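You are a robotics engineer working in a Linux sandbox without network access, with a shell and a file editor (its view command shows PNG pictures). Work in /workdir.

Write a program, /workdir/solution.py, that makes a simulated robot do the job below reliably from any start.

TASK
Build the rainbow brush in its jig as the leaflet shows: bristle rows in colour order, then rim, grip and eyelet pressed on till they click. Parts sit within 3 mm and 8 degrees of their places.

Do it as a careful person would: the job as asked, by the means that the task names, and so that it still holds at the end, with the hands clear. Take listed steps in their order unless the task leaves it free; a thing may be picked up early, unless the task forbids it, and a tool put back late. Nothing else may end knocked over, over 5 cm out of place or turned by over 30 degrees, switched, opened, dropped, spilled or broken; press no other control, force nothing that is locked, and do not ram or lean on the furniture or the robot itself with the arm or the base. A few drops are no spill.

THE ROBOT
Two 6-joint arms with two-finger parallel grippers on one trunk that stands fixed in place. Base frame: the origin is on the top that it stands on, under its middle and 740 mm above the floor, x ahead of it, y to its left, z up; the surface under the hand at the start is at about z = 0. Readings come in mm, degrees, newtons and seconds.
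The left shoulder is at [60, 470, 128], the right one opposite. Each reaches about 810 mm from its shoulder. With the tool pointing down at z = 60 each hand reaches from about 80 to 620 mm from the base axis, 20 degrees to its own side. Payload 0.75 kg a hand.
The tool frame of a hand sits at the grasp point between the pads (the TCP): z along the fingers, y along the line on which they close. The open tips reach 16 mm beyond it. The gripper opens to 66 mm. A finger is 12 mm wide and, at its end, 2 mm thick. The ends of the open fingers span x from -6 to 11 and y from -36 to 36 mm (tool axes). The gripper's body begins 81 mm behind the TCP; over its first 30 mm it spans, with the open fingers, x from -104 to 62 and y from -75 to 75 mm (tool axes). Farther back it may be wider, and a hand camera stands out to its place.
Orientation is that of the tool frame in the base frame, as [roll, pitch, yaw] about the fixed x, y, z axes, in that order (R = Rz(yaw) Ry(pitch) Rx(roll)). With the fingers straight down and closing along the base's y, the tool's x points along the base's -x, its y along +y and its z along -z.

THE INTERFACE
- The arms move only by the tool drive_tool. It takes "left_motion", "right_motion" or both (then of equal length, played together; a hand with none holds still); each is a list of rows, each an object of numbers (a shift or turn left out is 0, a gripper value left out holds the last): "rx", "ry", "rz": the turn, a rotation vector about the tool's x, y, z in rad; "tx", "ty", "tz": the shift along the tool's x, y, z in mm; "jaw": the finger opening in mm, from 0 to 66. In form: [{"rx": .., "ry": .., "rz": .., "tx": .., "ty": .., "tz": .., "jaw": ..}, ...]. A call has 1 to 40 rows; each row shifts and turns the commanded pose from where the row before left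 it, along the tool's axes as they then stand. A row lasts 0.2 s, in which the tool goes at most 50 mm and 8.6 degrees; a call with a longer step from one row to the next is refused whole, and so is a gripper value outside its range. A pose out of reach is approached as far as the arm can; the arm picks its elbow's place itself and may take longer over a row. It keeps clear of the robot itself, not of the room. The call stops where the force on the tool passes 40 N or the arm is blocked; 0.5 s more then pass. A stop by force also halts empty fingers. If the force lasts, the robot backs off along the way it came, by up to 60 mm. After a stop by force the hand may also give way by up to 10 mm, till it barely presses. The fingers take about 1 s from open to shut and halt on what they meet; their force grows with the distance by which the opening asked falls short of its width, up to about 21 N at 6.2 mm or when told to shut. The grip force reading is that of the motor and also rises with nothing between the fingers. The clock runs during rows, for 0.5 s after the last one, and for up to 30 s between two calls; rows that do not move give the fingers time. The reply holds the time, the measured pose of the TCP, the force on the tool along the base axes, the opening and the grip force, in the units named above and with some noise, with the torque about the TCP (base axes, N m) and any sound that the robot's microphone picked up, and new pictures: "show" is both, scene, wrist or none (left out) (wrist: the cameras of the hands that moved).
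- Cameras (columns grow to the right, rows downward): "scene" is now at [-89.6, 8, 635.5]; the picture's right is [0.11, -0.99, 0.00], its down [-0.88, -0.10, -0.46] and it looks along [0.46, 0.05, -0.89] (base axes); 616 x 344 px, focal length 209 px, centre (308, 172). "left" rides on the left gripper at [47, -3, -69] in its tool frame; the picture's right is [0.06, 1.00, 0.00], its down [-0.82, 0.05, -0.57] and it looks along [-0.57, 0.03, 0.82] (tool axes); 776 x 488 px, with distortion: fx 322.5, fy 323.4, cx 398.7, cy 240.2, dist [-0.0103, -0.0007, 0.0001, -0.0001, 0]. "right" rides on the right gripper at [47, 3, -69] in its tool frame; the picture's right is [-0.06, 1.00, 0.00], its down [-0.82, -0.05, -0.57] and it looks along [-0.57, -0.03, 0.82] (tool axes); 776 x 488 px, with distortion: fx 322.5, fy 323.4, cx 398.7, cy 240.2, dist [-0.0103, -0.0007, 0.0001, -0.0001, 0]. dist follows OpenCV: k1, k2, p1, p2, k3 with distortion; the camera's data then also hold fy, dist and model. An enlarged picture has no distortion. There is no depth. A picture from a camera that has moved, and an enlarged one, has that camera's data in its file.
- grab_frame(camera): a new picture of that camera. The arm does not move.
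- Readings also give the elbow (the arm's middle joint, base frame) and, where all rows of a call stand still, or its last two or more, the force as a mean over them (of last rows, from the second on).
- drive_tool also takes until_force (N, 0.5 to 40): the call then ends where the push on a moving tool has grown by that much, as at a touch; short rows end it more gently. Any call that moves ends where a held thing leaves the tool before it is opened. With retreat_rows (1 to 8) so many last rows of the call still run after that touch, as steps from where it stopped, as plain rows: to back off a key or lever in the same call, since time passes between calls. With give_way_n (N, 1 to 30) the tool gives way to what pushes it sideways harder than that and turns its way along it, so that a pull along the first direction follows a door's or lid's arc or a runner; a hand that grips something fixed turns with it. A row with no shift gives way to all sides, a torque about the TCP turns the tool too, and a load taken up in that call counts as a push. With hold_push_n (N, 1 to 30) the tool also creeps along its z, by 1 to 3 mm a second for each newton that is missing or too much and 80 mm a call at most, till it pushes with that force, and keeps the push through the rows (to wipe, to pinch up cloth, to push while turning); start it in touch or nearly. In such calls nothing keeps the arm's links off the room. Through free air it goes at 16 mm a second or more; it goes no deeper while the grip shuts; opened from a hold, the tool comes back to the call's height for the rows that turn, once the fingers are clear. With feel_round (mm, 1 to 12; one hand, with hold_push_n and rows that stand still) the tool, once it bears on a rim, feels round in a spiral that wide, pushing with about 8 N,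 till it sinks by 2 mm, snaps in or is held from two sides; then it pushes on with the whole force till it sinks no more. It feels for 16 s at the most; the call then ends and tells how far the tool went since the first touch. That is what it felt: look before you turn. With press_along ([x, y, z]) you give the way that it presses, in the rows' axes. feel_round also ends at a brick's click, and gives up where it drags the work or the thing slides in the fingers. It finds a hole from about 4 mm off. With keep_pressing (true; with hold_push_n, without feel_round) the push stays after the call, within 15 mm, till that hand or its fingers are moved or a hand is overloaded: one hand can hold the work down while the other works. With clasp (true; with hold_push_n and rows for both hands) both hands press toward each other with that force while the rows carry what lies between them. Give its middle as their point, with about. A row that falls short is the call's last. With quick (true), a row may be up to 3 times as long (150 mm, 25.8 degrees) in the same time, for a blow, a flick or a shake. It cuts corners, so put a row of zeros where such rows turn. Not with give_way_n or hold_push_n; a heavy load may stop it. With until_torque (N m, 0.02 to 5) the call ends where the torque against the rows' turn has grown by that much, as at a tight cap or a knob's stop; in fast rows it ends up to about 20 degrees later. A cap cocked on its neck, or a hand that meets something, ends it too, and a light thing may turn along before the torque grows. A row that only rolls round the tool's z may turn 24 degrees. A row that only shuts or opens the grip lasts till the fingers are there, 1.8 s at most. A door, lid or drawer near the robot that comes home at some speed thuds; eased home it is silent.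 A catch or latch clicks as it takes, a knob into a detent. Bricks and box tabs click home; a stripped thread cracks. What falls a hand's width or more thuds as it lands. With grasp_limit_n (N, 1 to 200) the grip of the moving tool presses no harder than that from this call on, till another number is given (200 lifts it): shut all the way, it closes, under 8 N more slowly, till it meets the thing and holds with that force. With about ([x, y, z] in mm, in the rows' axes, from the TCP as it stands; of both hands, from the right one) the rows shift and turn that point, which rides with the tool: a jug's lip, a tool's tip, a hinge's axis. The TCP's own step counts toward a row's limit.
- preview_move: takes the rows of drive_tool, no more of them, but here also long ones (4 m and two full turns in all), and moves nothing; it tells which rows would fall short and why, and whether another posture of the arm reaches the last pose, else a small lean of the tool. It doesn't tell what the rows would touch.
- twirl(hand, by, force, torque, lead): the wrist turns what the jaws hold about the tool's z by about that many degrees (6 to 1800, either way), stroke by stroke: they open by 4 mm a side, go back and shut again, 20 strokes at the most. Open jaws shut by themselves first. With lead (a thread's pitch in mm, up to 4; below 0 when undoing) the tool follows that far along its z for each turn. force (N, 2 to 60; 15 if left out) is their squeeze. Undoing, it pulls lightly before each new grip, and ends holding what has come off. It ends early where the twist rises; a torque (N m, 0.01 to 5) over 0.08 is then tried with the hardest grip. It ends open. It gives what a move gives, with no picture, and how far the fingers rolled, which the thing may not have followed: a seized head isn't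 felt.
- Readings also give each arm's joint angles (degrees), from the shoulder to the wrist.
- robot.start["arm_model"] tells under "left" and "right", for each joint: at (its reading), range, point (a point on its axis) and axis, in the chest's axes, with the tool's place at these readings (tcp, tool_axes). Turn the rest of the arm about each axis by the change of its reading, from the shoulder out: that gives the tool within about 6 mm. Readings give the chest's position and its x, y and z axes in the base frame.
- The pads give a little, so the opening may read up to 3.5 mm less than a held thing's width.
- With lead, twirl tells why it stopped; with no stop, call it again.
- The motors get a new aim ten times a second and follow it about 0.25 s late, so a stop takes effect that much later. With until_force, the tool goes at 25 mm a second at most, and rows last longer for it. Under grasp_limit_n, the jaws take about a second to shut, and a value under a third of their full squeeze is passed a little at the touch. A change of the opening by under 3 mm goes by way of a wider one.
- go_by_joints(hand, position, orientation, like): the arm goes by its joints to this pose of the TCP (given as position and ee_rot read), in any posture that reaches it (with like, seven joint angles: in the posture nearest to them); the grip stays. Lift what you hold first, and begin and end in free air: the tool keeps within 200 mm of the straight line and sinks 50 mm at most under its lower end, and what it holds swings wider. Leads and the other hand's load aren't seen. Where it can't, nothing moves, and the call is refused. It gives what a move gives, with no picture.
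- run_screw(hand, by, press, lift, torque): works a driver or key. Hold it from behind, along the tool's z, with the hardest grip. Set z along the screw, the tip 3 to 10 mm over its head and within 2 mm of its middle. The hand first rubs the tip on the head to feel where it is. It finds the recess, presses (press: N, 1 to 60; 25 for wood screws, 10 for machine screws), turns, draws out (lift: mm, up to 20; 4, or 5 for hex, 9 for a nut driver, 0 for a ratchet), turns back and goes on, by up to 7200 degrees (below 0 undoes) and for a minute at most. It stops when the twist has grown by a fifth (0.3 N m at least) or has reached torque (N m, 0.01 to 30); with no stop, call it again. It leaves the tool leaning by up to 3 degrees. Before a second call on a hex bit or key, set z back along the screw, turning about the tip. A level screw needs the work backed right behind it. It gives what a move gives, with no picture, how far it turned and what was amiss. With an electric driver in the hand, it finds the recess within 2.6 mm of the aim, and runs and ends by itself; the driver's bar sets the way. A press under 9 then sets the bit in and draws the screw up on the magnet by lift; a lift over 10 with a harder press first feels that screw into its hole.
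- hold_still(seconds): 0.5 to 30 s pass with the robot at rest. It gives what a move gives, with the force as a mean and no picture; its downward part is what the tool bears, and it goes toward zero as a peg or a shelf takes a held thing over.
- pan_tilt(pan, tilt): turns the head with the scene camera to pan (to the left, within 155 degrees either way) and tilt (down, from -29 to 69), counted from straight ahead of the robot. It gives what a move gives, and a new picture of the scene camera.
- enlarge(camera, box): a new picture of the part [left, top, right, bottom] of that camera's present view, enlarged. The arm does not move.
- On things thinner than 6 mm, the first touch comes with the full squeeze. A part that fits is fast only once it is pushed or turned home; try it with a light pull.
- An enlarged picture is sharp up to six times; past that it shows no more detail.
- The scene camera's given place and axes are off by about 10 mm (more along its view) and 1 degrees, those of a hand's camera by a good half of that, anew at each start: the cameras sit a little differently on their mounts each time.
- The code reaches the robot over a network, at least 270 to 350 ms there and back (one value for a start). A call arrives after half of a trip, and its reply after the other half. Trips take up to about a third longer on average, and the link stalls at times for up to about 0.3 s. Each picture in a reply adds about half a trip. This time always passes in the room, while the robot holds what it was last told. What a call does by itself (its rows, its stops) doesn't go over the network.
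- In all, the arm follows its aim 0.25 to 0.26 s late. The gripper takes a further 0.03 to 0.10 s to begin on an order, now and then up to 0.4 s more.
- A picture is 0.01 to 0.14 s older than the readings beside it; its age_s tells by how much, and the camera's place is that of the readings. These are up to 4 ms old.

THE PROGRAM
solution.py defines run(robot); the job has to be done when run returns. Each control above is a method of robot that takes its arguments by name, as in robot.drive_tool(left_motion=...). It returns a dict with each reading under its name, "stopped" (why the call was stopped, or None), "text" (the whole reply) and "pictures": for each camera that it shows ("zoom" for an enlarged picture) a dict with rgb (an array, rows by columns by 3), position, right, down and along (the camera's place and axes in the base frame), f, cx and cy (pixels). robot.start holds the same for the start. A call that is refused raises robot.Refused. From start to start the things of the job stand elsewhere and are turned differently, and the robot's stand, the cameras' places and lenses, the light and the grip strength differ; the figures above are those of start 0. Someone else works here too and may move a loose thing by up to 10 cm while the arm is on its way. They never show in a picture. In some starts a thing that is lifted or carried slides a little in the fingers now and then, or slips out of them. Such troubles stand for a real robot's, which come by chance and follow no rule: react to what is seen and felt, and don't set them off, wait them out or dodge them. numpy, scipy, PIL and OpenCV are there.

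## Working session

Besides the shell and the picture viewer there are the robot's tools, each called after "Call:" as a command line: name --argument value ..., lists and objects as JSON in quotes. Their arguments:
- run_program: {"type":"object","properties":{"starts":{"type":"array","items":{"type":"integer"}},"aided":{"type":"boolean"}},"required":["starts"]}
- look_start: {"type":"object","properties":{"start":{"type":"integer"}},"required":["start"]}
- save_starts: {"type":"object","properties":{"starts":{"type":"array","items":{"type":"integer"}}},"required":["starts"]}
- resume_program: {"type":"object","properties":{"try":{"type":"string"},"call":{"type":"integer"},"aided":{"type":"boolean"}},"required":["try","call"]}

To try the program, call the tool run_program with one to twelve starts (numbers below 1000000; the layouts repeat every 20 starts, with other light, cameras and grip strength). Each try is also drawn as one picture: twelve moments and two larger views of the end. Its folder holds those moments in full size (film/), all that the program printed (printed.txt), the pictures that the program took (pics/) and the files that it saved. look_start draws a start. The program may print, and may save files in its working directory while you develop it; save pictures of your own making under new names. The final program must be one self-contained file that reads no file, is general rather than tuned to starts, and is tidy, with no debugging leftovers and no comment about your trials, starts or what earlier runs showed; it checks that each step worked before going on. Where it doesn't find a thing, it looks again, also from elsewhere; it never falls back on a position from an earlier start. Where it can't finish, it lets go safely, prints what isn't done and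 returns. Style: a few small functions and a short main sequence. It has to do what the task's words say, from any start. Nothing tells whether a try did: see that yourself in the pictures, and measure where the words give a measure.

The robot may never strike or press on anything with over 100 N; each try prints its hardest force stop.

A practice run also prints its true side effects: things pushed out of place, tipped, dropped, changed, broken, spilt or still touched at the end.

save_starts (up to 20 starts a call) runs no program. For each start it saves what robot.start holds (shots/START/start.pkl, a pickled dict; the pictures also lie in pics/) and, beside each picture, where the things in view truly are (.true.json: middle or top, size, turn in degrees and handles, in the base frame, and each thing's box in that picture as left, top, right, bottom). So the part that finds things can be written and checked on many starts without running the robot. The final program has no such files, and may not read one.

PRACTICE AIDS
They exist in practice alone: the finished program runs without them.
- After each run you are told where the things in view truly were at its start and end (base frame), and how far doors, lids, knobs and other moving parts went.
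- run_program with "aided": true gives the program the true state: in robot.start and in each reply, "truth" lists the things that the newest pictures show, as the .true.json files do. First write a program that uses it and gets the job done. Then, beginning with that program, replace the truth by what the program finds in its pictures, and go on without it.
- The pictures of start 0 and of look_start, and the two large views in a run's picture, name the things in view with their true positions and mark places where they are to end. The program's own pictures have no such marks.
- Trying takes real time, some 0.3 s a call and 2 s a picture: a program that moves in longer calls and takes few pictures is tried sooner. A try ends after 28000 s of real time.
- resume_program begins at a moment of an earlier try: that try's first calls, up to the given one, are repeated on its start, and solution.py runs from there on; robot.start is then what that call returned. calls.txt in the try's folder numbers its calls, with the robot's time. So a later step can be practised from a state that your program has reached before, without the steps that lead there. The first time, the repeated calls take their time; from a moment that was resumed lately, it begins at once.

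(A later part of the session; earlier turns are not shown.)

```bash
cd /workdir && cat src/c_vision.py
```

```text
# ------------------------------------------------------------------ fitting shapes to pictures

MAP = np.array([[4, 0, -100], [0, 4, -700], [0, 0, 1]])     # from the cells of a map to the table


class View:
    """An enlarged picture. Poses of things in it are given in the frame of its camera."""

    def __init__(self, picture, balance=1.0):
        rgb = cv2.GaussianBlur(picture["rgb"].astype(np.float32), (0, 0), 0.7)
        self.rgb = rgb * (1 + np.float32(balance - 1) * np.clip((250 - rgb.max(2, keepdims=True)) / 60, 0, 1))
        self.grey = np.sqrt(self.rgb.mean(2) + 5)
        self.f, self.centre = picture["f"], np.array([picture["cx"], picture["cy"]]) - 0.5
        axes = Rotation.from_matrix(np.array([picture[k] for k in ("right", "down", "along")]).T)
        self.camera = pose(picture["position"], axes.as_rotvec(degrees=True))
        self.hidden = np.zeros(self.grey.shape, np.uint8)
        self.glare = np.zeros_like(self.grey)

    def project(self, X):
        return X[..., :2] / np.maximum(X[..., 2:], 5) * self.f + self.centre

    def ray(self, uv):
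        return np.append((uv - self.centre) / self.f, 1)

    def normals(self, T, points, directions):
        X = apply(T, points)
        uv = self.project(X)
        t = self.project(X + 0.01 * directions @ T[:3, :3].T) - uv
        return uv, t[:, ::-1] * (-1, 1) / (norm(t, axis=1, keepdims=True) + 1e-12)

    def sees(self, uv):
        inside = np.all((uv > 4) & (uv < np.array(self.grey.shape[::-1]) - 5), axis=1)
        return inside & (pixel(self.hidden, uv) == 0)

    def hulls(self, T, solids):
        for solid in solids:
            uv = np.clip(self.project(apply(T, solid)), -9e3, 9e3).astype(np.float32)
            order = cv2.convexHull(uv, returnPoints=False).ravel()
            yield solid[order], uv[order]

    def mask(self, T, solids):
        mask = np.zeros(self.grey.shape, np.uint8)
        for _, uv in self.hulls(T, solids):
            cv2.fillConvexPoly(mask, np.rint(uv * 16).astype(np.int32), 1, cv2.LINE_8, 4)
        return mask

    def hide(self, T, solids, margin=4):
        self.hidden |= grown(self.mask(T, solids), margin)

    def disc(self, diameter):
        """A disc as large as one of this diameter on the table."""
        size = int(diameter * self.f / self.camera[2, 3] / 2) * 2 + 1
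        return cv2.getStructuringElement(cv2.MORPH_ELLIPSE if size < 20 else cv2.MORPH_RECT, (size, size))

    def mark_glare(self, jig):
        """Small pale spots beside the jig: the lamps shining in the top of a part, whatever its colour."""
        value = self.rgb.max(2)
        ground = cv2.morphologyEx(value, cv2.MORPH_OPEN, self.disc(22))
        self.glare = np.clip((value - 1.1 * ground - 10) / 20, 0, 1) * np.clip((self.rgb.min(2) - 140) / 30, 0, 1)
        self.glare *= 1 - grown(self.mask(inv(self.camera) @ jig, [JIG_BLOCK, BRUSH_BLOCK]), 2)

    def without(self, parts, jig, margin=8):
        """A copy in which these parts are marked as hiding things, where they are when fitted."""
        rest = copy.copy(self)
        rest.hidden = self.hidden.copy()
        for part in parts:
            rest.hide(inv(self.camera) @ jig @ part.home, part.solids, margin)
        return rest

    def around(self, point, radius):
        """The piece of the picture around a point."""
        X, piece = apply(inv(self.camera), point), copy.copy(self)
        low, high = (np.maximum(self.project(X) + side * radius * self.f / X[2], 0).astype(int) for side in (-1, 1))
        piece.centre = self.centre - low
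        piece.rgb, piece.grey, piece.hidden, piece.glare = (
            image[low[1]:high[1], low[0]:high[0]] for image in (self.rgb, self.grey, self.hidden, self.glare))
        return piece

    def silhouette(self, T, solids, step=4):
        """Points of the solids that lie on their common outline, with the outline's directions."""
        points, directions = [], []
        for corners, uv in self.hulls(T, solids):
            along = np.r_[0, np.cumsum(norm(np.roll(uv, -1, 0) - uv, axis=1))]
            s = np.arange(step / 2, min(along[-1], 5e3), step)
            k = np.searchsorted(along, s, "right") - 1
            side = np.roll(corners, -1, 0)[k] - corners[k]
            points.append(corners[k] + side * ((s - along[k]) / np.diff(along)[k])[:, None])
            directions.append(-side)
        points, directions, mask = np.vstack(points), np.vstack(directions), self.mask(T, solids)
        uv, n = self.normals(T, points, directions)
        outer = (pixel(mask, uv + 1.6 * n) == 0) & (pixel(mask, uv + 3.5 * n) == 0)
        return points[outer], directions[outer]


def pixel(image, uv):
    u, v = np.rint(uv).astype(int).T
    return image[np.clip(v, 0, image.shape[0] - 1), np.clip(u, 0, image.shape[1] - 1)]


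def grown(mask, margin):
    return cv2.dilate(mask, cv2.getStructuringElement(cv2.MORPH_ELLIPSE, (2 * margin + 1,) * 2))


def profiles(image, uv, n, reach):
    """The image along each normal, from inside to outside."""
    steps = np.arange(-reach, reach + 1)[None, :, None]
    lines = [((uv + k * n[:, ::-1] * (-1, 1))[:, None] + steps * n[:, None]).astype(np.float32) for k in (-1.2, 0, 1.2)]
    return np.mean([cv2.remap(image, line, None, cv2.INTER_LINEAR, borderMode=cv2.BORDER_REPLICATE) for line in lines], 0)


def strongest(steps):
    """For each profile of steps, the place and height of its best peak, near ones preferred."""
    a, b, c = steps[:, :-2], steps[:, 1:-1], steps[:, 2:]
    s = np.arange(b.shape[1]) - b.shape[1] // 2
    score = np.where((b >= a) & (b >= c), np.sqrt(np.maximum(b, 0)), 0) * np.exp(-0.8 * (s / s[-1]) ** 2)
    k = np.arange(len(b)), score.argmax(1)
    offset = s[k[1]] + np.clip((a[k] - c[k]) / np.minimum(2 * (a[k] - 2 * b[k] + c[k]), -1e-6), -0.5, 0.5)
    return offset, np.where(score[k] > 0, b[k], 0)


def grey_steps(view, signs):
    def measure(uv, n, reach):
        p = profiles(view.grey, uv, n, reach + 2)
        steps = p[:, 2:] - p[:, :-2]
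        offset, height = strongest(np.where(signs[:, None] == 0, abs(steps), steps * signs[:, None]))
        return offset, np.clip((height - 0.08) / 0.25, 0, 1)
    return measure


def any_steps(view):
    image = np.sqrt(view.rgb + 5)

    def measure(uv, n, reach):
        p = profiles(image, uv, n, reach + 2)
        offset, height = strongest(norm(p[:, 2:] - p[:, :-2], axis=2))
        return offset, np.clip((height - 0.12) / 0.4, 0, 1)
    return measure


def colour_steps(view, likeness):
    image = np.dstack([view.rgb, likeness])

    def measure(uv, n, reach):
        p = profiles(image, uv, n, reach + 4)
        gate = (0.1 + p[:, :-6, 3]) * (1 - 0.7 * p[:, 6:, 3])
        steps = norm(p[:, 4:-2, :3] - p[:, 2:-4, :3], axis=2)
        offset, height = strongest(steps * cv2.blur(gate, (5, 1)))
        return offset, np.clip((height - 1.5) / 5, 0, 1)
    return measure


def refine(view, T, edges, measure, spread, reaches, expected=None):
    """Moves the pose T till its edges lie on those of the picture.

    spread tells how far each of its six coordinates may be from the expected pose.
    Gives the pose, and the share of the visible edges that the picture confirms."""
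    expected, stiffness, share = T if expected is None else expected, 1 / np.square(spread), 0
    for reach in reaches:
        points, directions = edges(T)
        if len(points) < 12:
            return T, 0
        uv, n = view.normals(T, points, directions)
        offset, weight = measure(uv, n, reach)
        goal, seen, scale = uv + offset[:, None] * n, view.sees(uv), max(1, reach / 3)
        for _ in range(4):
            X = apply(T, points)
            miss = ((goal - view.project(X)) * n).sum(1)
            pull = (view.f / X[:, 2:] * np.c_[n, -(n * X[:, :2]).sum(1) / X[:, 2]]) @ T[:3, :3]
            J = np.c_[pull, np.radians(np.cross(points, pull))]
            w = 0.2 * weight * seen / (scale + miss ** 2 / scale) ** 2
            back = inv(T) @ expected
            x = np.linalg.solve(J.T @ (J * w[:, None]) + np.diag(stiffness),
                                J.T @ (w * miss) + stiffness * np.r_[back[:3, 3], turn_of(back)])
            T = T @ pose(x[:3], x[3:])
        share = (weight * seen * (abs(miss) < 1.2)).sum() / max(seen.sum(), 40)
    return T, share


def best(fits):
    return max(fits, key=lambda fit: fit[1])


def on_plane(view, T, uv, height):
    """Where the ray through a pixel meets the plane z = height of the pose T, in the frame of T."""
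    eye, ray = inv(T)[:3, 3], view.ray(uv) @ T[:3, :3]
    return eye + ray * (height - eye[2]) / ray[2]


def shifted(view, T, anchor, shift):
    """The pose, slid in its own xy plane so that the anchor point moves by some pixels."""
    return T @ pose(on_plane(view, T, view.project(apply(T, anchor)) + shift, anchor[2]) - anchor)


def search_edges(view, guesses, edges, signs, reach):
    """The guess, shifted by up to reach pixels, whose edges meet the most brightness steps."""
    small = cv2.resize(cv2.GaussianBlur(view.grey, (0, 0), 2), None, fx=1 / 3, fy=1 / 3, interpolation=cv2.INTER_AREA)
    gu, gv = (np.pad(cv2.Sobel(small, -1, k, 1 - k) / 8, reach) for k in (1, 0))
    shifts, found = np.arange(-reach // 3, reach // 3 + 1), []
    for T in guesses:
        points, directions = edges(T)
        uv, n = view.normals(T, points, directions)
        seen = view.sees(uv)
        if seen.sum() < 12:
            continue
        u, v = (np.rint((uv[seen] - 1) / 3).astype(int) + reach).T
        at = v[:, None, None] + shifts[:, None], u[:, None, None] + shifts
        sign = np.broadcast_to(signs, seen.shape)[seen, None, None]
        step = gu[at] * n[seen, 0, None, None] + gv[at] * n[seen, 1, None, None]
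        _, score, _, peak = cv2.minMaxLoc(np.clip(np.where(sign == 0, abs(step), step * sign), -0.3, 0.3).sum(0))
        found.append((score, shifted(view, T, points[seen].mean(0), 3 * shifts[list(peak)])))
    return max(found, key=lambda f: f[0])[1] if found else guesses[0]


def search_region(view, likeness, guesses, solids, reach):
    """The guesses, each shifted by up to reach pixels to match a patch of colour; the best first."""
    def half(image):
        return np.pad(cv2.resize(image.astype(np.float32), None, fx=0.5, fy=0.5, interpolation=cv2.INTER_AREA), reach + 4)

    votes, r, found = half((3 * likeness - 1) * (1 - view.hidden)), reach // 2, []
    for T in guesses:
        mask = half(view.mask(T, solids))
        around = grown(mask, 2)
        x, y, w, h = cv2.boundingRect((around > 0).astype(np.uint8))
        if w:
            template = (1.4 * mask - 0.4 * around)[y:y + h, x:x + w]
            scores = cv2.matchTemplate(votes[y - r:y + h + r, x - r:x + w + r], template, cv2.TM_CCORR)
            _, score, _, peak = cv2.minMaxLoc(scores)
            found.append((score, shifted(view, T, np.vstack(solids).mean(0), 2 * (np.array(peak) - r))))
    return [T for _, T in sorted(found, key=lambda f: -f[0])]


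def fit_jig(view, T, reach, spread):
    points, directions, signs = JIG_EDGES
    if reach:
        guesses = [pose((0, 0, dz)) @ T @ flat(0, 0, yaw) for yaw in (-6, -3, 0, 3, 6) for dz in (-12, -6, 0, 6, 12)]
        T = search_edges(view, guesses, lambda _: (points, directions), signs, reach)
    return refine(view, T, lambda _: (points, directions), grey_steps(view, signs), spread, (12, 9, 6, 4, 3, 3))


def white_balance(view, T):
    """The gains that make the jig at the pose T look grey."""
    rgb = view.rgb[(view.mask(T, [JIG_BLOCK]) > view.hidden) & (view.rgb.max(2) < 245) & (view.rgb.min(2) > 70)]
    grey = np.median(rgb / rgb.mean(1, keepdims=True), 0) if len(rgb) > 200 else np.ones(3)
    return 1 / grey


def fit_fingers(view, T, opening):
    def edges(T):
        points, directions = view.silhouette(T, finger_solids(opening, 50), 3)
        return points[points[:, 2] > -30], directions[points[:, 2] > -30]

    guesses = [search_edges(view, [pose((0, 0, dz)) @ T], edges, 1, 120) for dz in range(-20, 21, 4)]
    return best(refine(view, guess, edges, grey_steps(view, np.ones(1)), (9, 9, 9, 0.5, 0.5, 0.5), (12, 9, 6, 4, 3, 3))
                for guess in guesses)


def likeness(view, part):
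    """How much each pixel has the colour of the part, from 0 to 1."""
    hue, saturation, _ = cv2.split(cv2.cvtColor(view.rgb / 255, cv2.COLOR_RGB2HSV))
    off = abs((hue - part.hue + 180) % 360 - 180)
    like = np.clip(2 - off / part.hue_range, 0, 1) * np.clip((saturation - part.saturation) / 0.12, 0, 1)
    return np.maximum(like, view.glare) if part.size[2] < 20 else like


def patches(view, part):
    """Patches of the part's colour: how badly the size of each agrees with it, and where it lies on the table."""
    mask = ((likeness(view, part) > 0.5) & (view.hidden == 0)).astype(np.uint8)
    if 30 < part.hue < 60:      # the tape on the table is yellow too, but has no dark spots
        value = view.rgb.max(2)
        spots = value < 0.82 * cv2.morphologyEx(value, cv2.MORPH_CLOSE, view.disc(9))
        mask &= cv2.dilate(spots.astype(np.uint8), view.disc(11))
    mask = cv2.morphologyEx(cv2.morphologyEx(mask, cv2.MORPH_CLOSE, view.disc(5)), cv2.MORPH_OPEN, view.disc(3))
    _, _, stats, centres = cv2.connectedComponentsWithStats(mask)
    found = []
    for area, centre in zip(stats[1:, 4], centres[1:]):
        point = on_plane(view, inv(view.camera), centre, 11) * (1, 1, 0)
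        if area > 12 and (view.camera[:3, :3] @ view.ray(centre))[2] < -0.2 and on_table(point):
            share = area / max(1, view.mask(inv(view.camera) @ pose(point), part.solids).sum())
            if 0.15 < share < 4:
                found.append((abs(np.log(share)), point))
    return sorted(found, key=lambda f: f[0])


def fit_standing(view, part, point, reach=22):
    """The pose of a part that stands within some millimetres of a point on the table, and the share confirmed."""
    view = view.around(point, part.size.max() / 2 + reach + 25)
    guesses = [inv(view.camera) @ flat(*point[:2], yaw, point[2]) for yaw in range(0, 360 // len(part.turns), 10)]
    T, share = part.fit(view, guesses, int(reach * view.f / guesses[0][2, 3]), (9, 9, 3, 0.5, 2 if part.topple else 0.5, 9))
    return level(view.camera @ T), share


def fit_askew(view, part, point):
    """The same for a part that has fallen onto something, and lies higher than the table or aslant."""
    view = view.around(point, part.size.max() / 2 + 70)
    tilts = [(0, 0, 0)] + [axis * angle for axis in np.eye(3)[:2] for angle in (-26, -13, 13, 26)]
    guesses = [inv(view.camera) @ flat(*point[:2], yaw, z) @ pose(turn=tilt)
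               for z in (8, 22, 38) for tilt in tilts for yaw in range(0, 360 // len(part.turns), 12)]
    T, share = part.fit(view, guesses, int(40 * view.f / guesses[0][2, 3]), (9,) * 6)
    return view.camera @ T, share


def on_table(point):
    return -150 < point[0] < 700 and abs(point[1]) < 580 and norm(point) > 55


def from_above(view, image):
    """The picture laid out on the table, in the cells of MAP."""
    lens = np.array([[view.f, 0, view.centre[0]], [0, view.f, view.centre[1]], [0, 0, 1]])
    return cv2.warpPerspective(image, inv(lens @ inv(view.camera)[:3, [0, 1, 3]] @ MAP), (300, 350))


def find_pale(view, plan, yaws):
    """Where in front of the robot a pale figure lies. plan(x, y) tells where it is pale (1) and the ground dark (-1)."""
    top = from_above(view, np.sqrt(view.rgb.min(2)))
    x, y, found = *np.meshgrid(*[np.arange(-240, 241, 4)] * 2), []
    for yaw in yaws:
        c, s = np.cos(np.radians(yaw)), np.sin(np.radians(yaw))
        figure = plan(c * x + s * y, c * y - s * x)
        kernel = (figure > 0) / (figure > 0).sum() - (figure < 0) / (figure < 0).sum()
        _, score, _, (u, v) = cv2.minMaxLoc(cv2.filter2D(top, -1, kernel)[100:250, 45:230])
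        found.append((flat(*(MAP @ (u + 45, v + 100, 1))[:2], yaw), score))
    return best(found)[0]


def clutter(view):
    """The cells of MAP in or near which there is anything but bare table or mat."""
    steps = cv2.morphologyEx(np.log(view.rgb + 90), cv2.MORPH_GRADIENT, np.ones((3, 3)))
    return grown((from_above(view, steps.max(2)) > 0.125).astype(np.uint8), 3)
```

```bash
cd /workdir && cat src/d_arm.py src/e_parts.py
```

```text
# ------------------------------------------------------------------ the arms

SHOULDERS = {"left": np.array([60, 470, 128.]), "right": np.array([60, -470, 128.])}
JOINT_AXES = np.eye(3)[[2, 1, 1, 2, 1, 2]]
LINKS = ((0, 0, 0), (0, 0, 0), (60, 0, 300), (0, 0, 300), (0, 0, 0), (0, 0, 0))
LIMITS = np.array([(-165, -95, 41, -70, 15, -168), (165, 67, 170, 70, 120, 168)])
FRICTION = np.array([0.29, 0.7, 0.55, 0.12, 0.1, 0.22])     # degrees by which a turning joint trails its aim
STIFFNESS = np.array([43, 265, 227, 10.4, 37, 10.4])        # N m per radian
TIPS = pose((0, 0, 16))                 # the fingertips in the tool frame
HAND = 216                              # from the wrist to the fingertips
FAR = 640                               # the greatest distance from a shoulder at which a part is handled well
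DOWN = pose(turn=(180, 0, 0))
HAND_BODY = np.array([(x, y, z) for x in np.linspace(-104, 62, 7) for y in np.linspace(-75, 75, 7) for z in (-97, -130, -160)]
                     + [(x, y, -250) for x in (-40, 40) for y in (-40, 40)])
HAND_POINTS = np.vstack([HAND_BODY, *finger_solids(40, 60)])


class Trouble(Exception):
    """A step has not worked."""


def forward(side, q):
    """The pose of the fingertips at the joint angles q."""
    T = pose(SHOULDERS[side])
    for link, axis, angle in zip(LINKS, JOINT_AXES, q):
        T = T @ pose(link, axis * angle)
    return T @ pose((0, 0, HAND))


def joints(side, T):
    """The joint angles for a pose of the fingertips; the arm is stretched towards one out of reach."""
    x, y, z = T[:3, 3] - HAND * T[:3, 2] - SHOULDERS[side]
    upper, crank = np.hypot(60, 300), np.arctan2(60, 300)
    bend = np.arccos(np.clip((x * x + y * y + z * z - upper ** 2 - 300 ** 2) / (600 * upper), -1, 1))
    lift = np.arctan2(np.hypot(x, y), z) - np.arctan2(300 * np.sin(bend), upper + 300 * np.cos(bend)) - crank
    waist, lift, elbow = np.degrees([np.arctan2(y, x), lift, bend + crank])
    M = inv(flat(0, 0, waist) @ pose(turn=(0, lift + elbow, 0))) @ T
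    wrist = np.degrees([np.arctan2(M[1, 2], M[0, 2]), np.arccos(M[2, 2]), np.arctan2(M[2, 1], -M[2, 0])])
    return np.r_[waist, lift, elbow, wrist]


def sag(q):
    """How far gravity bends the joints from their aims."""
    upper, fore, hand = np.sin(np.radians([q[1] + 11.3, q[1] + q[2], q[1] + q[2] + q[4]]))
    return np.array([0, 1.1 * upper + 0.56 * fore + 0.18 * hand, 0.56 * fore + 0.13 * hand, 0, 0.2 * hand, 0])


def strain(side, q, force):
    """How far the aims must lie beyond the joints for the fingertips to push with this force."""
    levers = np.array([forward(side, q + step)[:3, 3] - forward(side, q)[:3, 3] for step in np.eye(6)]) / np.radians(1000)
    return np.degrees(levers @ force / STIFFNESS)


def sweep(side, A, B):
    """Poses from A to B along which the joints turn evenly and the height changes evenly, with a soft start and stop."""
    a, b = joints(side, A), joints(side, B)

    def at(share):
        T = forward(side, a + (b - a) * share)
        return raised(T, A[2, 3] + (B[2, 3] - A[2, 3]) * share - T[2, 3])

    steps = [inv(at(k / 6)) @ at((k + 1) / 6) for k in range(6)]
    n = int(6 * max(max(norm(S[:3, 3]) / 28, norm(turn_of(S)) / 6.5) for S in steps)) + 4
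    speed = np.minimum(3, np.minimum(np.arange(n) + 1, n - np.arange(n)))
    return [at(share) for share in np.cumsum(speed) / speed.sum()]


def row_between(A, B):
    """The row of drive_tool that leads from one pose of the fingertips to another, and the pose that it leads to."""
    step = TIPS @ inv(A) @ B @ inv(TIPS)
    shift, turn = step[:3, 3].round(1), np.radians(turn_of(step)).round(4)
    row = dict(zip(("tx", "ty", "tz", "rx", "ry", "rz"), np.r_[shift, turn].tolist()))
    return row, A @ inv(TIPS) @ pose(shift, np.degrees(turn)) @ TIPS


class Arm:
    """One arm. Its poses are those of the fingertips, corrected by what its camera has measured."""

    def __init__(self, robot, side):
        self.robot, self.side, self.reply = robot, side, robot.start
        self.read_mount = inv(self.reading()) @ View(robot.start["pictures"][side]).camera
        self.mount = self.read_mount    # the camera, seen from the fingertips
        self.offsets = np.zeros(6)      # true joint angles less their readings
        self.balance = 1                # white balance of the camera
        self.measured = False           # whether these three have been found
        self.aim = None                 # the pose last commanded
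        self.stopped = False            # whether a stop has left that pose unsure
        self.lag = 0                    # by how much the joints have fallen short of the last move
        self.jig = None                 # the jig, as this arm has seen it
        self.leaflet = None             # seen from the jig
        self.part = self.held = None    # what the fingers hold, and its pose seen from their tips
        self.missed = []                # the ways of taking a part that have failed since one last worked
        self.heard = ""                 # the sounds since the last part was fitted

    def value(self, name):
        return self.reply[self.side + "_" + name]

    def reading(self):
        turn = Rotation.from_euler("xyz", self.value("ee_rot"), degrees=True).as_rotvec(degrees=True)
        return pose(self.value("position"), turn) @ TIPS

    def corrected(self, reading):
        return forward(self.side, joints(self.side, reading) + self.offsets)

    def where(self):
        return self.corrected(self.reading())

    def solids(self):
        """The room that the arm takes up, at the most."""
        T, cube = self.where(), block(130, 130, 130, 1) - (0, 0, 65)
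        ends = SHOULDERS[self.side], self.value("elbow"), apply(T, (0, 0, -HAND)), T[:3, 3]
        return [np.vstack([a + cube, b + cube]) for a, b in zip(ends, ends[1:])] + [apply(T, HAND_BODY)]

    def aim_for(self, T, lead=0):
        q = joints(self.side, T) - self.offsets
        return forward(self.side, q - sag(q) + lead)

    def room(self, T):
        """How far the hand stays from the leaflet, and its body from the table and the brush."""
        x, y, height = apply(inv(level(self.jig)) @ T, HAND_BODY).T
        u, v, z = abs(apply(inv(level(self.jig) @ self.leaflet) @ T, HAND_POINTS)).T
        return min(np.max([u - 210, 0.94 * (v - 96 * (1 - z / 265)), z - 265], 0).min(),
                   np.min(height + 5 - 40 * (abs(x) < 130) * (abs(y) < 45)))

    def spare(self, T):
        """How many degrees are left to the nearest end of a joint."""
        q = joints(self.side, T) - self.offsets
        return np.min([q - LIMITS[0], LIMITS[1] - q])

    def reaches(self, T):
        return self.spare(T) > 0 and self.room(T) > 15

    def ease(self, T):
        """How well the arm gets to a pose, from 0 (not or barely) to 4 (with plenty of room all round)."""
        body, shoulder = apply(T, HAND_BODY)[:, :2], SHOULDERS[self.side][:2]
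        from_mast = min(norm(body, axis=1).min(), norm(np.linspace(shoulder, apply(T, (0, 0, -HAND))[:2], 30), axis=1).min() - 40)
        gaps = self.room(T) - 10, from_mast - 15, norm(body - shoulder, axis=1).min() - 50
        return int(np.clip(min(2 * self.spare(T), *gaps) / 10, 0, 4))

    def aims_along(self, poses, forces=None, trim=0):
        """Aims for a path, with each joint ahead of it by its friction and by the force to push with."""
        aims, last = [], joints(self.side, self.where())
        for k, T in enumerate(poses):
            q = joints(self.side, T)
            lead = FRICTION * np.clip((q - last) / 0.05, -1, 1) + trim
            aims.append(self.aim_for(T, lead if forces is None else lead + strain(self.side, q, forces[k])))
            last = q
        return aims

    def preview(self, poses):
        rows, aim = [], self.aim
        for goal in self.aims_along(poses)[::-(len(poses) // 41 + 1)][::-1]:
            row, aim = row_between(aim, goal)
            rows.append(row)
        return self.robot.preview_move(**{self.side + "_motion": rows})["text"]

    def can_be_at(self, T):
        if not self.reaches(T):
            return False
        verdict = self.preview([T])
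        return "fall short" not in verdict or "another posture of the arm reaches" in verdict

    def drawn_in(self, T, radius):
        """The pose, brought to this distance from the shoulder."""
        out = (T[:3, 3] - SHOULDERS[self.side]) * (1, 1, 0)
        return pose(out * (radius / norm(out) - 1)) @ T

    def paths(self, goal, height, below):
        """Free paths to a pose: up to the given height, across, and down, with room to go on below."""
        further = [pose((x, y, -below)) @ goal for x, y in ((0, 0), (3, 0), (0, 3), (-3, 0), (0, -3))] if below else []
        for radius in (None, 400, 320, 240) if self.reaches(goal) and self.can_be_at(raised(goal, -below)) else ():
            start = self.where()
            A, B = (raised(T, max(0, height - T[2, 3])) for T in (start, goal))
            stops = [A, B] if radius is None else [A, self.drawn_in(A, radius), self.drawn_in(B, radius), B]
            path = between(start, A, 15) + sum((sweep(self.side, *leg) for leg in zip(stops, stops[1:])), [])
            path += between(B, goal, 12)
            if min(map(self.room, path)) > min(14, self.room(start) - 2) and "fall short" not in self.preview(path + further):
                yield path

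    def try_going(self, goals, height=65, below=0, **options):
        """Goes to the first of the poses to which there is a free path. Tells which that is, or gives None."""
        for k, goal in enumerate(goals):
            for path in self.paths(goal, height, below):
                try:
                    self.follow(path, **options)
                    return k
                except Trouble:
                    if self.reply["stopped"]:
                        raise
                    self.swing(self.where())
        return None

    def go(self, goals, *ways, **options):
        k = self.try_going(goals, *ways, **options)
        if k is None:
            raise Trouble("there is no free path for the %s arm" % self.side)
        return k

    def swing(self, T):
        """Goes by the joints, through free air. After this the commanded pose is known exactly."""
        aim = self.aim_for(T)
        tool = aim @ inv(TIPS)
        self.reply = self.robot.go_by_joints(
            hand=self.side, position=tool[:3, 3].tolist(), like=self.value("joint angles"),
            orientation=Rotation.from_matrix(tool[:3, :3]).as_euler("xyz", degrees=True).tolist())
        self.heard += self.reply.get("heard") or ""
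        self.stopped = bool(self.reply["stopped"])
        self.aim = self.aim_for(self.where()) if self.stopped else aim

    def send(self, rows, **options):
        """One call of drive_tool. Tells what has cut it short, if anything has."""
        self.reply = self.robot.drive_tool(**{self.side + "_motion": rows}, **options)
        self.heard += self.reply.get("heard") or ""
        hitch = self.reply["stopped"] or ("out of reach" if "out of reach" in self.reply["text"] else None)
        if hitch or options:
            self.aim, self.stopped = self.aim_for(self.where()), True
        return hitch

    def drive(self, aims, jaw=None):
        """Commands one row for each of these poses."""
        rows = []
        for goal in aims:
            for aim in between(self.aim, goal, 45, 8.3):
                row, self.aim = row_between(self.aim, aim)
                rows.append(row)
        if jaw is not None:
            rows[0]["jaw"] = float(jaw)
        for k in range(0, len(rows), 40):
            if hitch := self.send(rows[k:k + 40]):
                raise Trouble("the %s arm was %s" % (self.side, hitch))

    def follow(self, poses, forces=None, trim=0, jaw=None):
        aims = self.aims_along(poses, forces, trim)
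        self.drive(aims + aims[-1:] * 2, jaw)
        self.lag = trim + joints(self.side, poses[-1]) - joints(self.side, self.where())
        if norm((self.where() - poses[-1])[:3, 3]) > 15 and not self.stopped:
            self.stopped = True
            raise Trouble("the %s arm does not get where it is sent" % self.side)

    def move(self, T, step=10, **options):
        self.follow(between(self.where(), T, step, 4), **options)

    def sink_to(self, T):
        """Goes down to a pose in two steps, of which the second makes up for the lag of the first."""
        self.move(raised(T, 5), 6)
        self.move(T, 3, trim=self.lag)

    def rise(self, dz, step=10):
        self.move(raised(self.where(), dz), step)
        if self.stopped:
            self.swing(self.where())

    def grip(self, opening):
        self.drive([self.aim], np.clip(opening, 0, 66))

    def park(self):
        out = np.sign(SHOULDERS[self.side][1])
        parked = flat(233, 570 * out, 180 + 30 * out, 300) @ DOWN
        if self.aim is None:
            self.swing(parked)
        elif norm((self.where() - parked)[:3, 3]) > 40 and self.try_going([parked], 75) is None:
            self.go([parked], 160)

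    def look(self, box=(104, 0, 676, 360)):
        """An enlarged picture of the hand camera, with the fingers marked as hiding things."""
        view = View(self.robot.enlarge(camera=self.side, box=list(box))["pictures"]["zoom"], self.balance)
        view.reading = view.camera @ inv(self.read_mount)
        view.camera = self.corrected(view.reading) @ self.mount
        view.hide(inv(self.mount), finger_solids(self.value("opening"), 60))
        return view

    def facing(self, point, yaw, distance, lean=0):
        """The pose from which the camera looks at a point."""
        T = flat(0, 0, yaw) @ DOWN @ pose(turn=(0, lean, 0))
        return pose(point - apply(T @ self.mount, (0, -0.15 * distance, distance))) @ T

    def views_of(self, point, distance, size):
        """Pictures of a place on the table, each from another side and so many pixels wide of it."""
        top = max(0, 192 - int(size))
        ahead = joints(self.side, pose(point) @ DOWN)[0] + 180
        for rolls in ((0, 40, -40), (80, 120, 155), (-80, -120, -155)):
            poses = [self.facing(point, ahead + roll, distance + more, lean)
                     for more, lean in ((0, 0), (0, -20), (30, 15)) for roll in rolls]
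            if self.try_going(poses, jaw=66) is not None:
                yield self.look((388 - int(1.59 * size), top, 388 + int(1.59 * size), top + 2 * int(size)))

# ------------------------------------------------------------------ the parts

class Part:
    """A part of the brush. Its frame lies in the middle of its underside; the fingers close along its y axis."""

    slips = (0, 0, 6), (0, 4.5, 0), (0, 9, 0)   # (x, y, turn) by which a fit to a picture is apt to be off
    rest, topple = np.eye(4), 0                 # for a shape that has tipped over: how, and by how many degrees

    def __init__(self, name, solids, colour, home, depth, lead, tilt, slack, height, holds, turns=(0, 180), span=None, rests=()):
        self.name, self.solids, self.home = name, solids, home
        self.hue, self.hue_range, self.saturation = colour
        self.size = np.ptp(np.vstack(solids), axis=0)
        self.depth = depth                      # from where it enters its seat down to where it is home
        self.lead = np.array(lead, float)       # the point that enters first
        self.tilt = np.array(tilt, float)       # how it is tilted to enter
        self.slack = np.array([*slack, 0])      # how far from the wall of its seat it is set down
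        self.height = height                    # where the fingertips take it
        self.holds = holds                      # places (x, y, turn, width) to take it by; it is fitted by the first
        self.turns = turns                      # the turns about z that leave it the same
        self.span = span                        # for a part that clicks: the opening with which to press on it
        self.upright = self
        self.lying = [self.toppled(angle) for angle in rests]

    def grasp(self, lean, hold):
        return flat(*hold[:3], self.height) @ pose(turn=(0, lean, 0)) @ DOWN

    def outline(self, view, T):
        return view.silhouette(T, self.solids)

    def fit(self, view, guesses, reach, spread):
        """The best pose near one of the guesses, and the share of the outline that the picture confirms."""
        def edges(T):
            return self.outline(view, T)

        def try_from(starts):
            for T in starts:
                if best(fits)[1] < 0.85:
                    T, share = refine(view, T, edges, colour_steps(view, like), spread, (8, 6, 4, 3, 3))
                    if share:
                        uv, n = view.normals(T, *edges(T))
                        spill = (pixel(like, uv + 5 * n) * view.sees(uv + 5 * n)).sum() / view.sees(uv).sum().clip(1)
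                        fits.append((T, share - spill, share))

        like, fits = likeness(view, self), [(guesses[0], -1, 0)]
        try_from(guesses[:1])
        try_from(search_region(view, like, guesses, self.solids, reach)[:5])
        if best(fits)[2] > 0.2:
            try_from([best(fits)[0] @ flat(*side * np.array(slip)) for slip in self.slips for side in (-1, 1)])
        return best(fits)[::2]

    def seated(self):
        """What is still seen of the part when it is home."""
        shape, surface = copy.copy(self), self.depth - 0.3 if self in ROWS + [GRIP] else 0
        shape.solids = [np.maximum(solid, (-99, -99, surface)) for solid in self.solids]
        return shape

    def toppled(self, angle):
        """The shape of the part when it has tipped over about its y axis. It is then taken by its first solid."""
        shape, turn = copy.copy(self), pose(turn=(0, angle, 0))
        middle = apply(turn, self.solids[0].mean(0))
        shape.rest = pose((-middle[0], 0, -apply(turn, np.vstack(self.solids))[:, 2].min())) @ turn
        shape.solids = [apply(shape.rest, solid) for solid in self.solids]
        shape.topple, shape.turns, shape.lying = angle, self.turns if angle == 180 else (0,), []
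        shape.height = max(4.5, shape.solids[0][:, 2].mean() - 2)
        shape.holds = [(0, 0, turn, self.size[1]) for turn in (180, 0)]
        return shape


class Eyelet(Part):
    """It is polished and mirrors whatever is near, so it is known by its edges rather than by its colour."""

    slips = (1.5, 0, 0), (0, 1.5, 0)
    rings = [oval(r, r, z, n=n) for r, z, n in (
        (2.6, 14, 30), (2.6, 0, 30), (7.5, 14, 60), (5, 0, 40), (9, 12.5, 40), (9, 6, 40), (5, 6, 20))]

    def outline(self, view, T):
        eye, points, directions = inv(T @ self.rest)[:3, 3], np.zeros((0, 3)), np.zeros((0, 3))
        across = np.cross(eye, (0, 0, 1)) / norm(eye[:2])
        sides = np.array([side * across * (5 if z < 6 else 9) + (0, 0, z) for side in (-1, 1) for z in np.r_[0.8:12:0.4]])
        for edge, along in [(ring, np.cross(ring, (0, 0, 1))) for ring in self.rings] + [(sides, 0 * sides + (0, 0, 1))]:
            rays = edge[:, None] + np.r_[0.7:20][:, None] * eye / norm(eye)
            inside = norm(rays[..., :2], axis=2) < np.interp(rays[..., 2], (0, 6, 6.01, 12.5, 14), (5, 5, 9, 9, 7.5), 0, 0)
            uv, taken = (view.project(apply(T @ self.rest, p)) for p in (edge, points))
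            new = (norm(uv[:, None] - taken, axis=2).min(1, initial=99) > 4) & ~inside.any(1)
            points, directions = np.vstack([points, edge[new]]), np.vstack([directions, along[new]])
        even = np.unique(view.project(apply(T @ self.rest, points)) // (0.7 * view.f / norm(eye)), return_index=True, axis=0)[1]
        return apply(self.rest, points[even]), directions[even] @ self.rest[:3, :3].T

    def fit(self, view, guesses, reach, spread):
        def edges(T):
            return self.outline(view, T)

        def fit_from(T):
            return refine(view, T, edges, measure, spread, (6, 4, 3, 3))

        measure, like = any_steps(view), likeness(view, self)
        starts = [T for k in range(0, len(guesses), 3) for T in (
            search_edges(view, guesses[k:k + 3], edges, 0, reach), *search_region(view, like, guesses[k:k + 3], self.solids, reach)[:1])]
        fits = [fit_from(T) for T in guesses[:1] + starts]
        fits += [fit_from(best(fits)[0] @ flat(*side * np.array(slip))) for slip in self.slips for side in (-1, 1)]
        T, share = best(fits)
        return (T @ flat(0, 0, yaw_of(inv(T) @ guesses[0])) if len(self.turns) > 2 else T), share


def bristle_row(k, colour, hue, hue_range, count, pitch):
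    length = SLOT_LENGTHS[k] - 0.8
    return Part(colour + " bristle row", row_solids(length, count, pitch), (hue, hue_range, 0.12 if colour == "purple" else 0.25),
                flat(HEAD + 14 * (k - 3), 0, 0, 15), 9, (4.5, length / 2, 0), (-120 / length, 12, 0), (-1.4, -1.6), 15,
                [(0, 0, 0, (count - 1) * pitch + 2), (0, 0, 90, 6.5)], rests=(94,))


ROWS = [bristle_row(k, *row) for k, row in enumerate([
    ("red", 1, 6, 4, 5.33), ("orange", 16, 6, 6, 4.78), ("yellow", 48, 8, 7, 4.42), ("green", 103, 12, 7, 4.45),
    ("teal", 185, 12, 7, 4.42), ("blue", 229, 11, 6, 4.78), ("purple", 261, 11, 4, 5.33)])]
RIM = Part("brush rim", rim_solids(), (327, 15, 0.08), flat(HEAD, 0, 0, 20), 4, (50, 17, 0), (-2, 1.5, 0), (1.2, 1.2), 3,
           [(0, 0, 0, 58), (0, 23.3, 0, 11), (0, -23.3, 0, 11), (56.6, 0, 90, 11), (-56.6, 0, 90, 11)], span=46)
GRIP = Part("handle grip", [block(60, 15, 11, 2)], (327, 15, 0.08), flat(POCKET, 0, 0, 16), 4, (30, 7.5, 0), (-8, 2.5, 0), (-1.6, -1.4), 7,
            [(0, 0, 0, 15), (20, 0, 0, 15), (-20, 0, 0, 15)], span=2)
EYELET = Eyelet("hanging eyelet", eyelet_solids(), (39, 12, 0.2), flat(HOLE, 0, 0, 14), 6, (5, 0, 0), (0, 24, 0), (-3.2, 0), 7.5,
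                [(0, 0, 0, 18)], range(0, 360, 30), span=5, rests=(32, 57, 90, 180))
PARTS = ROWS + [RIM, GRIP, EYELET]
```

```bash
cd /workdir && cat src/f_bench.py
```

```text
# ------------------------------------------------------------------ measuring an arm against the jig

def solve_arm(arm, sights, mount, mount_spread):
    """Finds the joint offsets, the camera's mount and the jig's place that agree best with all sights of the jig."""
    def model(x):
        return mount @ pose(x[6:9], x[9:12]), arm.jig @ flat(*x[12:])

    def misses(x):
        camera, jig = model(x)
        out = [x / np.r_[1, 1, 1, 3, 3, 3, [mount_spread] * 3, 0.5, 0.5, 0.5, 20, 20, 3]]
        for q, T in sights:
            E, centre = inv(jig) @ forward(arm.side, q + x[:6]) @ camera @ T, apply(inv(T), (0, 0, 150))
            out += [(apply(E, centre) - centre) / 0.6, turn_of(E) / 0.25]
        return np.concatenate(out)

    x = least_squares(misses, np.zeros(15), loss="soft_l1").x
    arm.offsets, (arm.mount, arm.jig) = x[:6], model(x)
    arm.residual = abs(misses(x)[15:]).max()  # DEBUG


def jig_viewpoints(arm, used):
    """Poses from which the arm sees the jig, those most unlike the used ones first."""
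    poses = [arm.facing(apply(arm.jig, (x, 0, 22)), yaw, distance, lean) for x in (-70, -10, 54)
             for yaw in range(90, 271, 20) for distance in (160, 190) for lean in (-25, 0, 12)]
    poses = [T for T in poses if T[2, 3] > 70 and arm.reaches(T) and arm.room(T) > 45]
    if not poses:
        return []
    angles = np.array([joints(arm.side, T) for T in poses + used]) * (2, 1, 1, 2, 2, 0.4)
    new, old = angles[:len(poses)], angles[len(poses):]
    rank = -norm(new[:, None] - old, axis=2).min(1) if used else norm(new - new.mean(0), axis=1)
    return [poses[k] for k in np.argsort(rank)]


def calibrate(arm):
    views, sights, used, gains = [], [], [], []
    while len(sights) < 5:
        if len(views) == 12:
            raise Trouble("the %s camera does not find the jig" % arm.side)
        poses = jig_viewpoints(arm, used)
        used.append(poses[arm.go(poses, 100, jaw=66)])
        views.append(arm.look())
        T, share = fit_jig(views[-1], inv(views[-1].camera) @ arm.jig, 60 if len(sights) > 2 else 150, (20, 20, 20, 5, 5, 5))
        if share > 0.65:
            sights.append((joints(arm.side, views[-1].reading), T))
            gains.append(white_balance(views[-1], T))
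            solve_arm(arm, sights, arm.read_mount, 5)
    views[0].grey, views[0].hidden[:] = np.max([view.grey for view in views], 0), 0
    fingers, share = fit_fingers(views[0], inv(arm.read_mount), arm.value("opening"))
    solve_arm(arm, sights, inv(fingers) if share > 0.6 else arm.mount, 0.2)
    arm.balance, arm.measured = np.median(gains, 0), True
    print("cal", arm.side, len(views), "res %.1f" % arm.residual, arm.offsets)  # DEBUG


# ------------------------------------------------------------------ the table

class Bench:
    """The two arms, and what the head's camera has told about the table."""

    def __init__(self, robot):
        self.robot, self.arms = robot, [Arm(robot, side) for side in SHOULDERS]
        self.eye, self.balance = None, 1        # the head's camera: its corrected pose and its white balance
        self.jig = self.leaflet = None
        self.clutter = True                     # the cells of MAP that are not known to be bare
        self.leads = {}                         # for each loose part, the points where it may be, with their scores
        self.visited = []                       # the points where the present part has been looked for
        self.fitted = []

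    def park(self, but=None):
        for arm in self.arms:
            if arm is not but:
                arm.park()

    def call(self, arm):
        """Gets an arm ready for work and the other one out of its way."""
        self.park(but=arm)
        self.scan()
        if not arm.measured:
            calibrate(arm)
            for other in self.arms:
                other.jig = other.jig if other.measured else arm.jig
        arm.swing(arm.where())

    def loose(self):
        return [part for part in PARTS if part not in self.fitted]

    def visits(self, point, radius=15):
        return sum(norm((point - other)[:2]) < radius for other in self.visited)

    def tick_off(self, part):
        """Notes a part as fitted. What was seen where it stood was no other part."""
        self.fitted.append(part)
        self.leads = {other: [lead for lead in found if not self.visits(lead[0])] for other, found in self.leads.items()}
        self.visited = []
        for arm in self.arms:
            arm.heard, arm.missed = "", []

    def frame_for(self, arm):
        """Leads from the head's idea of the table to that of an arm."""
        return level(arm.jig) @ inv(self.jig)

    def distance(self, arm, point):
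        return norm((apply(self.frame_for(arm), point) - SHOULDERS[arm.side])[:2])

    def overview(self):
        """A sharp picture of all that the head sees, put together from nine enlarged ones."""
        tiles = [self.robot.enlarge(camera="scene", box=[u, v, u + 206, v + 115])["pictures"]["zoom"]
                 for v in (0, 114, 228) for u in (0, 205, 410)]
        first = tiles[0]
        rgb = np.zeros(np.multiply(first["rgb"].shape, (3, 3, 1)), np.uint8)
        for tile in tiles:
            k = first["f"] / tile["f"]
            place = np.array([[k, 0, first["cx"] - k * tile["cx"]], [0, k, first["cy"] - k * tile["cy"]]])
            cv2.warpAffine(np.array(tile["rgb"], np.uint8), place, rgb.shape[1::-1], rgb, borderMode=cv2.BORDER_TRANSPARENT)
        return dict(first, rgb=rgb)

    def set_up(self):
        """Finds the jig, the leaflet and the parts."""
        self.park()
        for pan, tilt in ((0, 64), (20, 60), (-20, 60), (0, 52)):
            frame = View(self.robot.pan_tilt(pan=pan, tilt=tilt)["pictures"]["scene"])
            picture = self.overview()
            view = View(picture)
            rough = inv(view.camera) @ find_pale(frame, jig_plan, range(-180, 0, 5))
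            T, share = best(fit_jig(view, rough @ flat(0, 0, turn), 24, (20, 20, 20, 1, 1, 3)) for turn in (0, 180))
            if share > 0.6:
                break
        else:
            raise Trouble("the brush is not seen in its jig")
        self.jig = flat(*on_plane(view, inv(view.camera), view.project(T[:3, 3]), 0)[:2], yaw_of(view.camera @ T))
        self.balance = white_balance(view, T)
        self.eye = frame.camera = self.jig @ inv(T)
        self.leaflet = find_pale(frame, leaflet_plan, range(-130, -50, 2))
        for arm in self.arms:
            arm.jig, arm.leaflet = self.jig, inv(self.jig) @ self.leaflet
        self.survey(picture)

    def scan(self):
        """Notes where the table is bare. What the arms hide stays as it was last seen."""
        view = View(self.robot.grab_frame(camera="scene")["pictures"]["scene"])
        view.camera = self.eye
        for arm in self.arms:
            view.hide(inv(self.eye), arm.solids(), 1)
        self.clutter = np.where(from_above(view, view.hidden), self.clutter, clutter(view))

    def prepare(self, view, frame):
        """Readies a picture for the search for loose parts."""
        view.mark_glare(frame @ self.jig)
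        view.hide(inv(view.camera) @ frame @ self.leaflet, [LEAFLET_BLOCK], 8)
        return view

    def view_for(self, part, view, frame):
        """The picture less the fitted parts that are of much the same colour as this one."""
        return view.without([other for other in self.fitted if abs(other.hue - part.hue) < 20], frame @ self.jig, 3)

    def survey(self, picture=None):
        """Finds out anew where the loose parts may be."""
        self.park()
        view = View(picture or self.overview(), self.balance)
        view.camera = self.eye
        self.prepare(view, np.eye(4))
        for part in sorted(self.loose(), key=lambda part: -part.size.max()):
            fits = sightings(self.view_for(part, view, np.eye(4)), part)
            self.leads[part] = [(T[:3, 3] * (1, 1, 0), score) for T, score in fits]
            if fits and fits[0][1] > 0.3 and part is not ROWS[2]:
                view.hide(inv(view.camera) @ fits[0][0], part.solids, 2)
        print("survey", ncall(), {p.name[:5]: (self.leads[p][0][0][:2].round().tolist(), len(self.leads[p])) if self.leads[p] else None for p in PARTS if p not in self.fitted})  # DEBUG

    def is_bare(self, points):
        """Whether the table is bare under those of the points that are low enough to meet a part."""
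        low = points[points[:, 2] < 36]
        return not pixel(self.clutter, (low[:, :2] - MAP[:2, 2]) / MAP[0, 0]).any()

    def ease(self, arm, T):
        """How well an arm gets to a pose that is given as the head sees the table."""
        fit = self.distance(arm, T[:3, 3]) < FAR and self.is_bare(apply(T, HAND_BODY))
        return arm.ease(self.frame_for(arm) @ T) if fit else 0


def sightings(view, part):
    """Poses at which the part may stand, each with its score; the likeliest first."""
    fits = []
    for misfit, point in patches(view, part)[:10]:
        T, share = fit_standing(view, part, point, 14)
        fits.append((T if share > 0.3 else pose(point), share - 0.2 * misfit))
    return sorted(fits, key=lambda fit: -fit[1])
```

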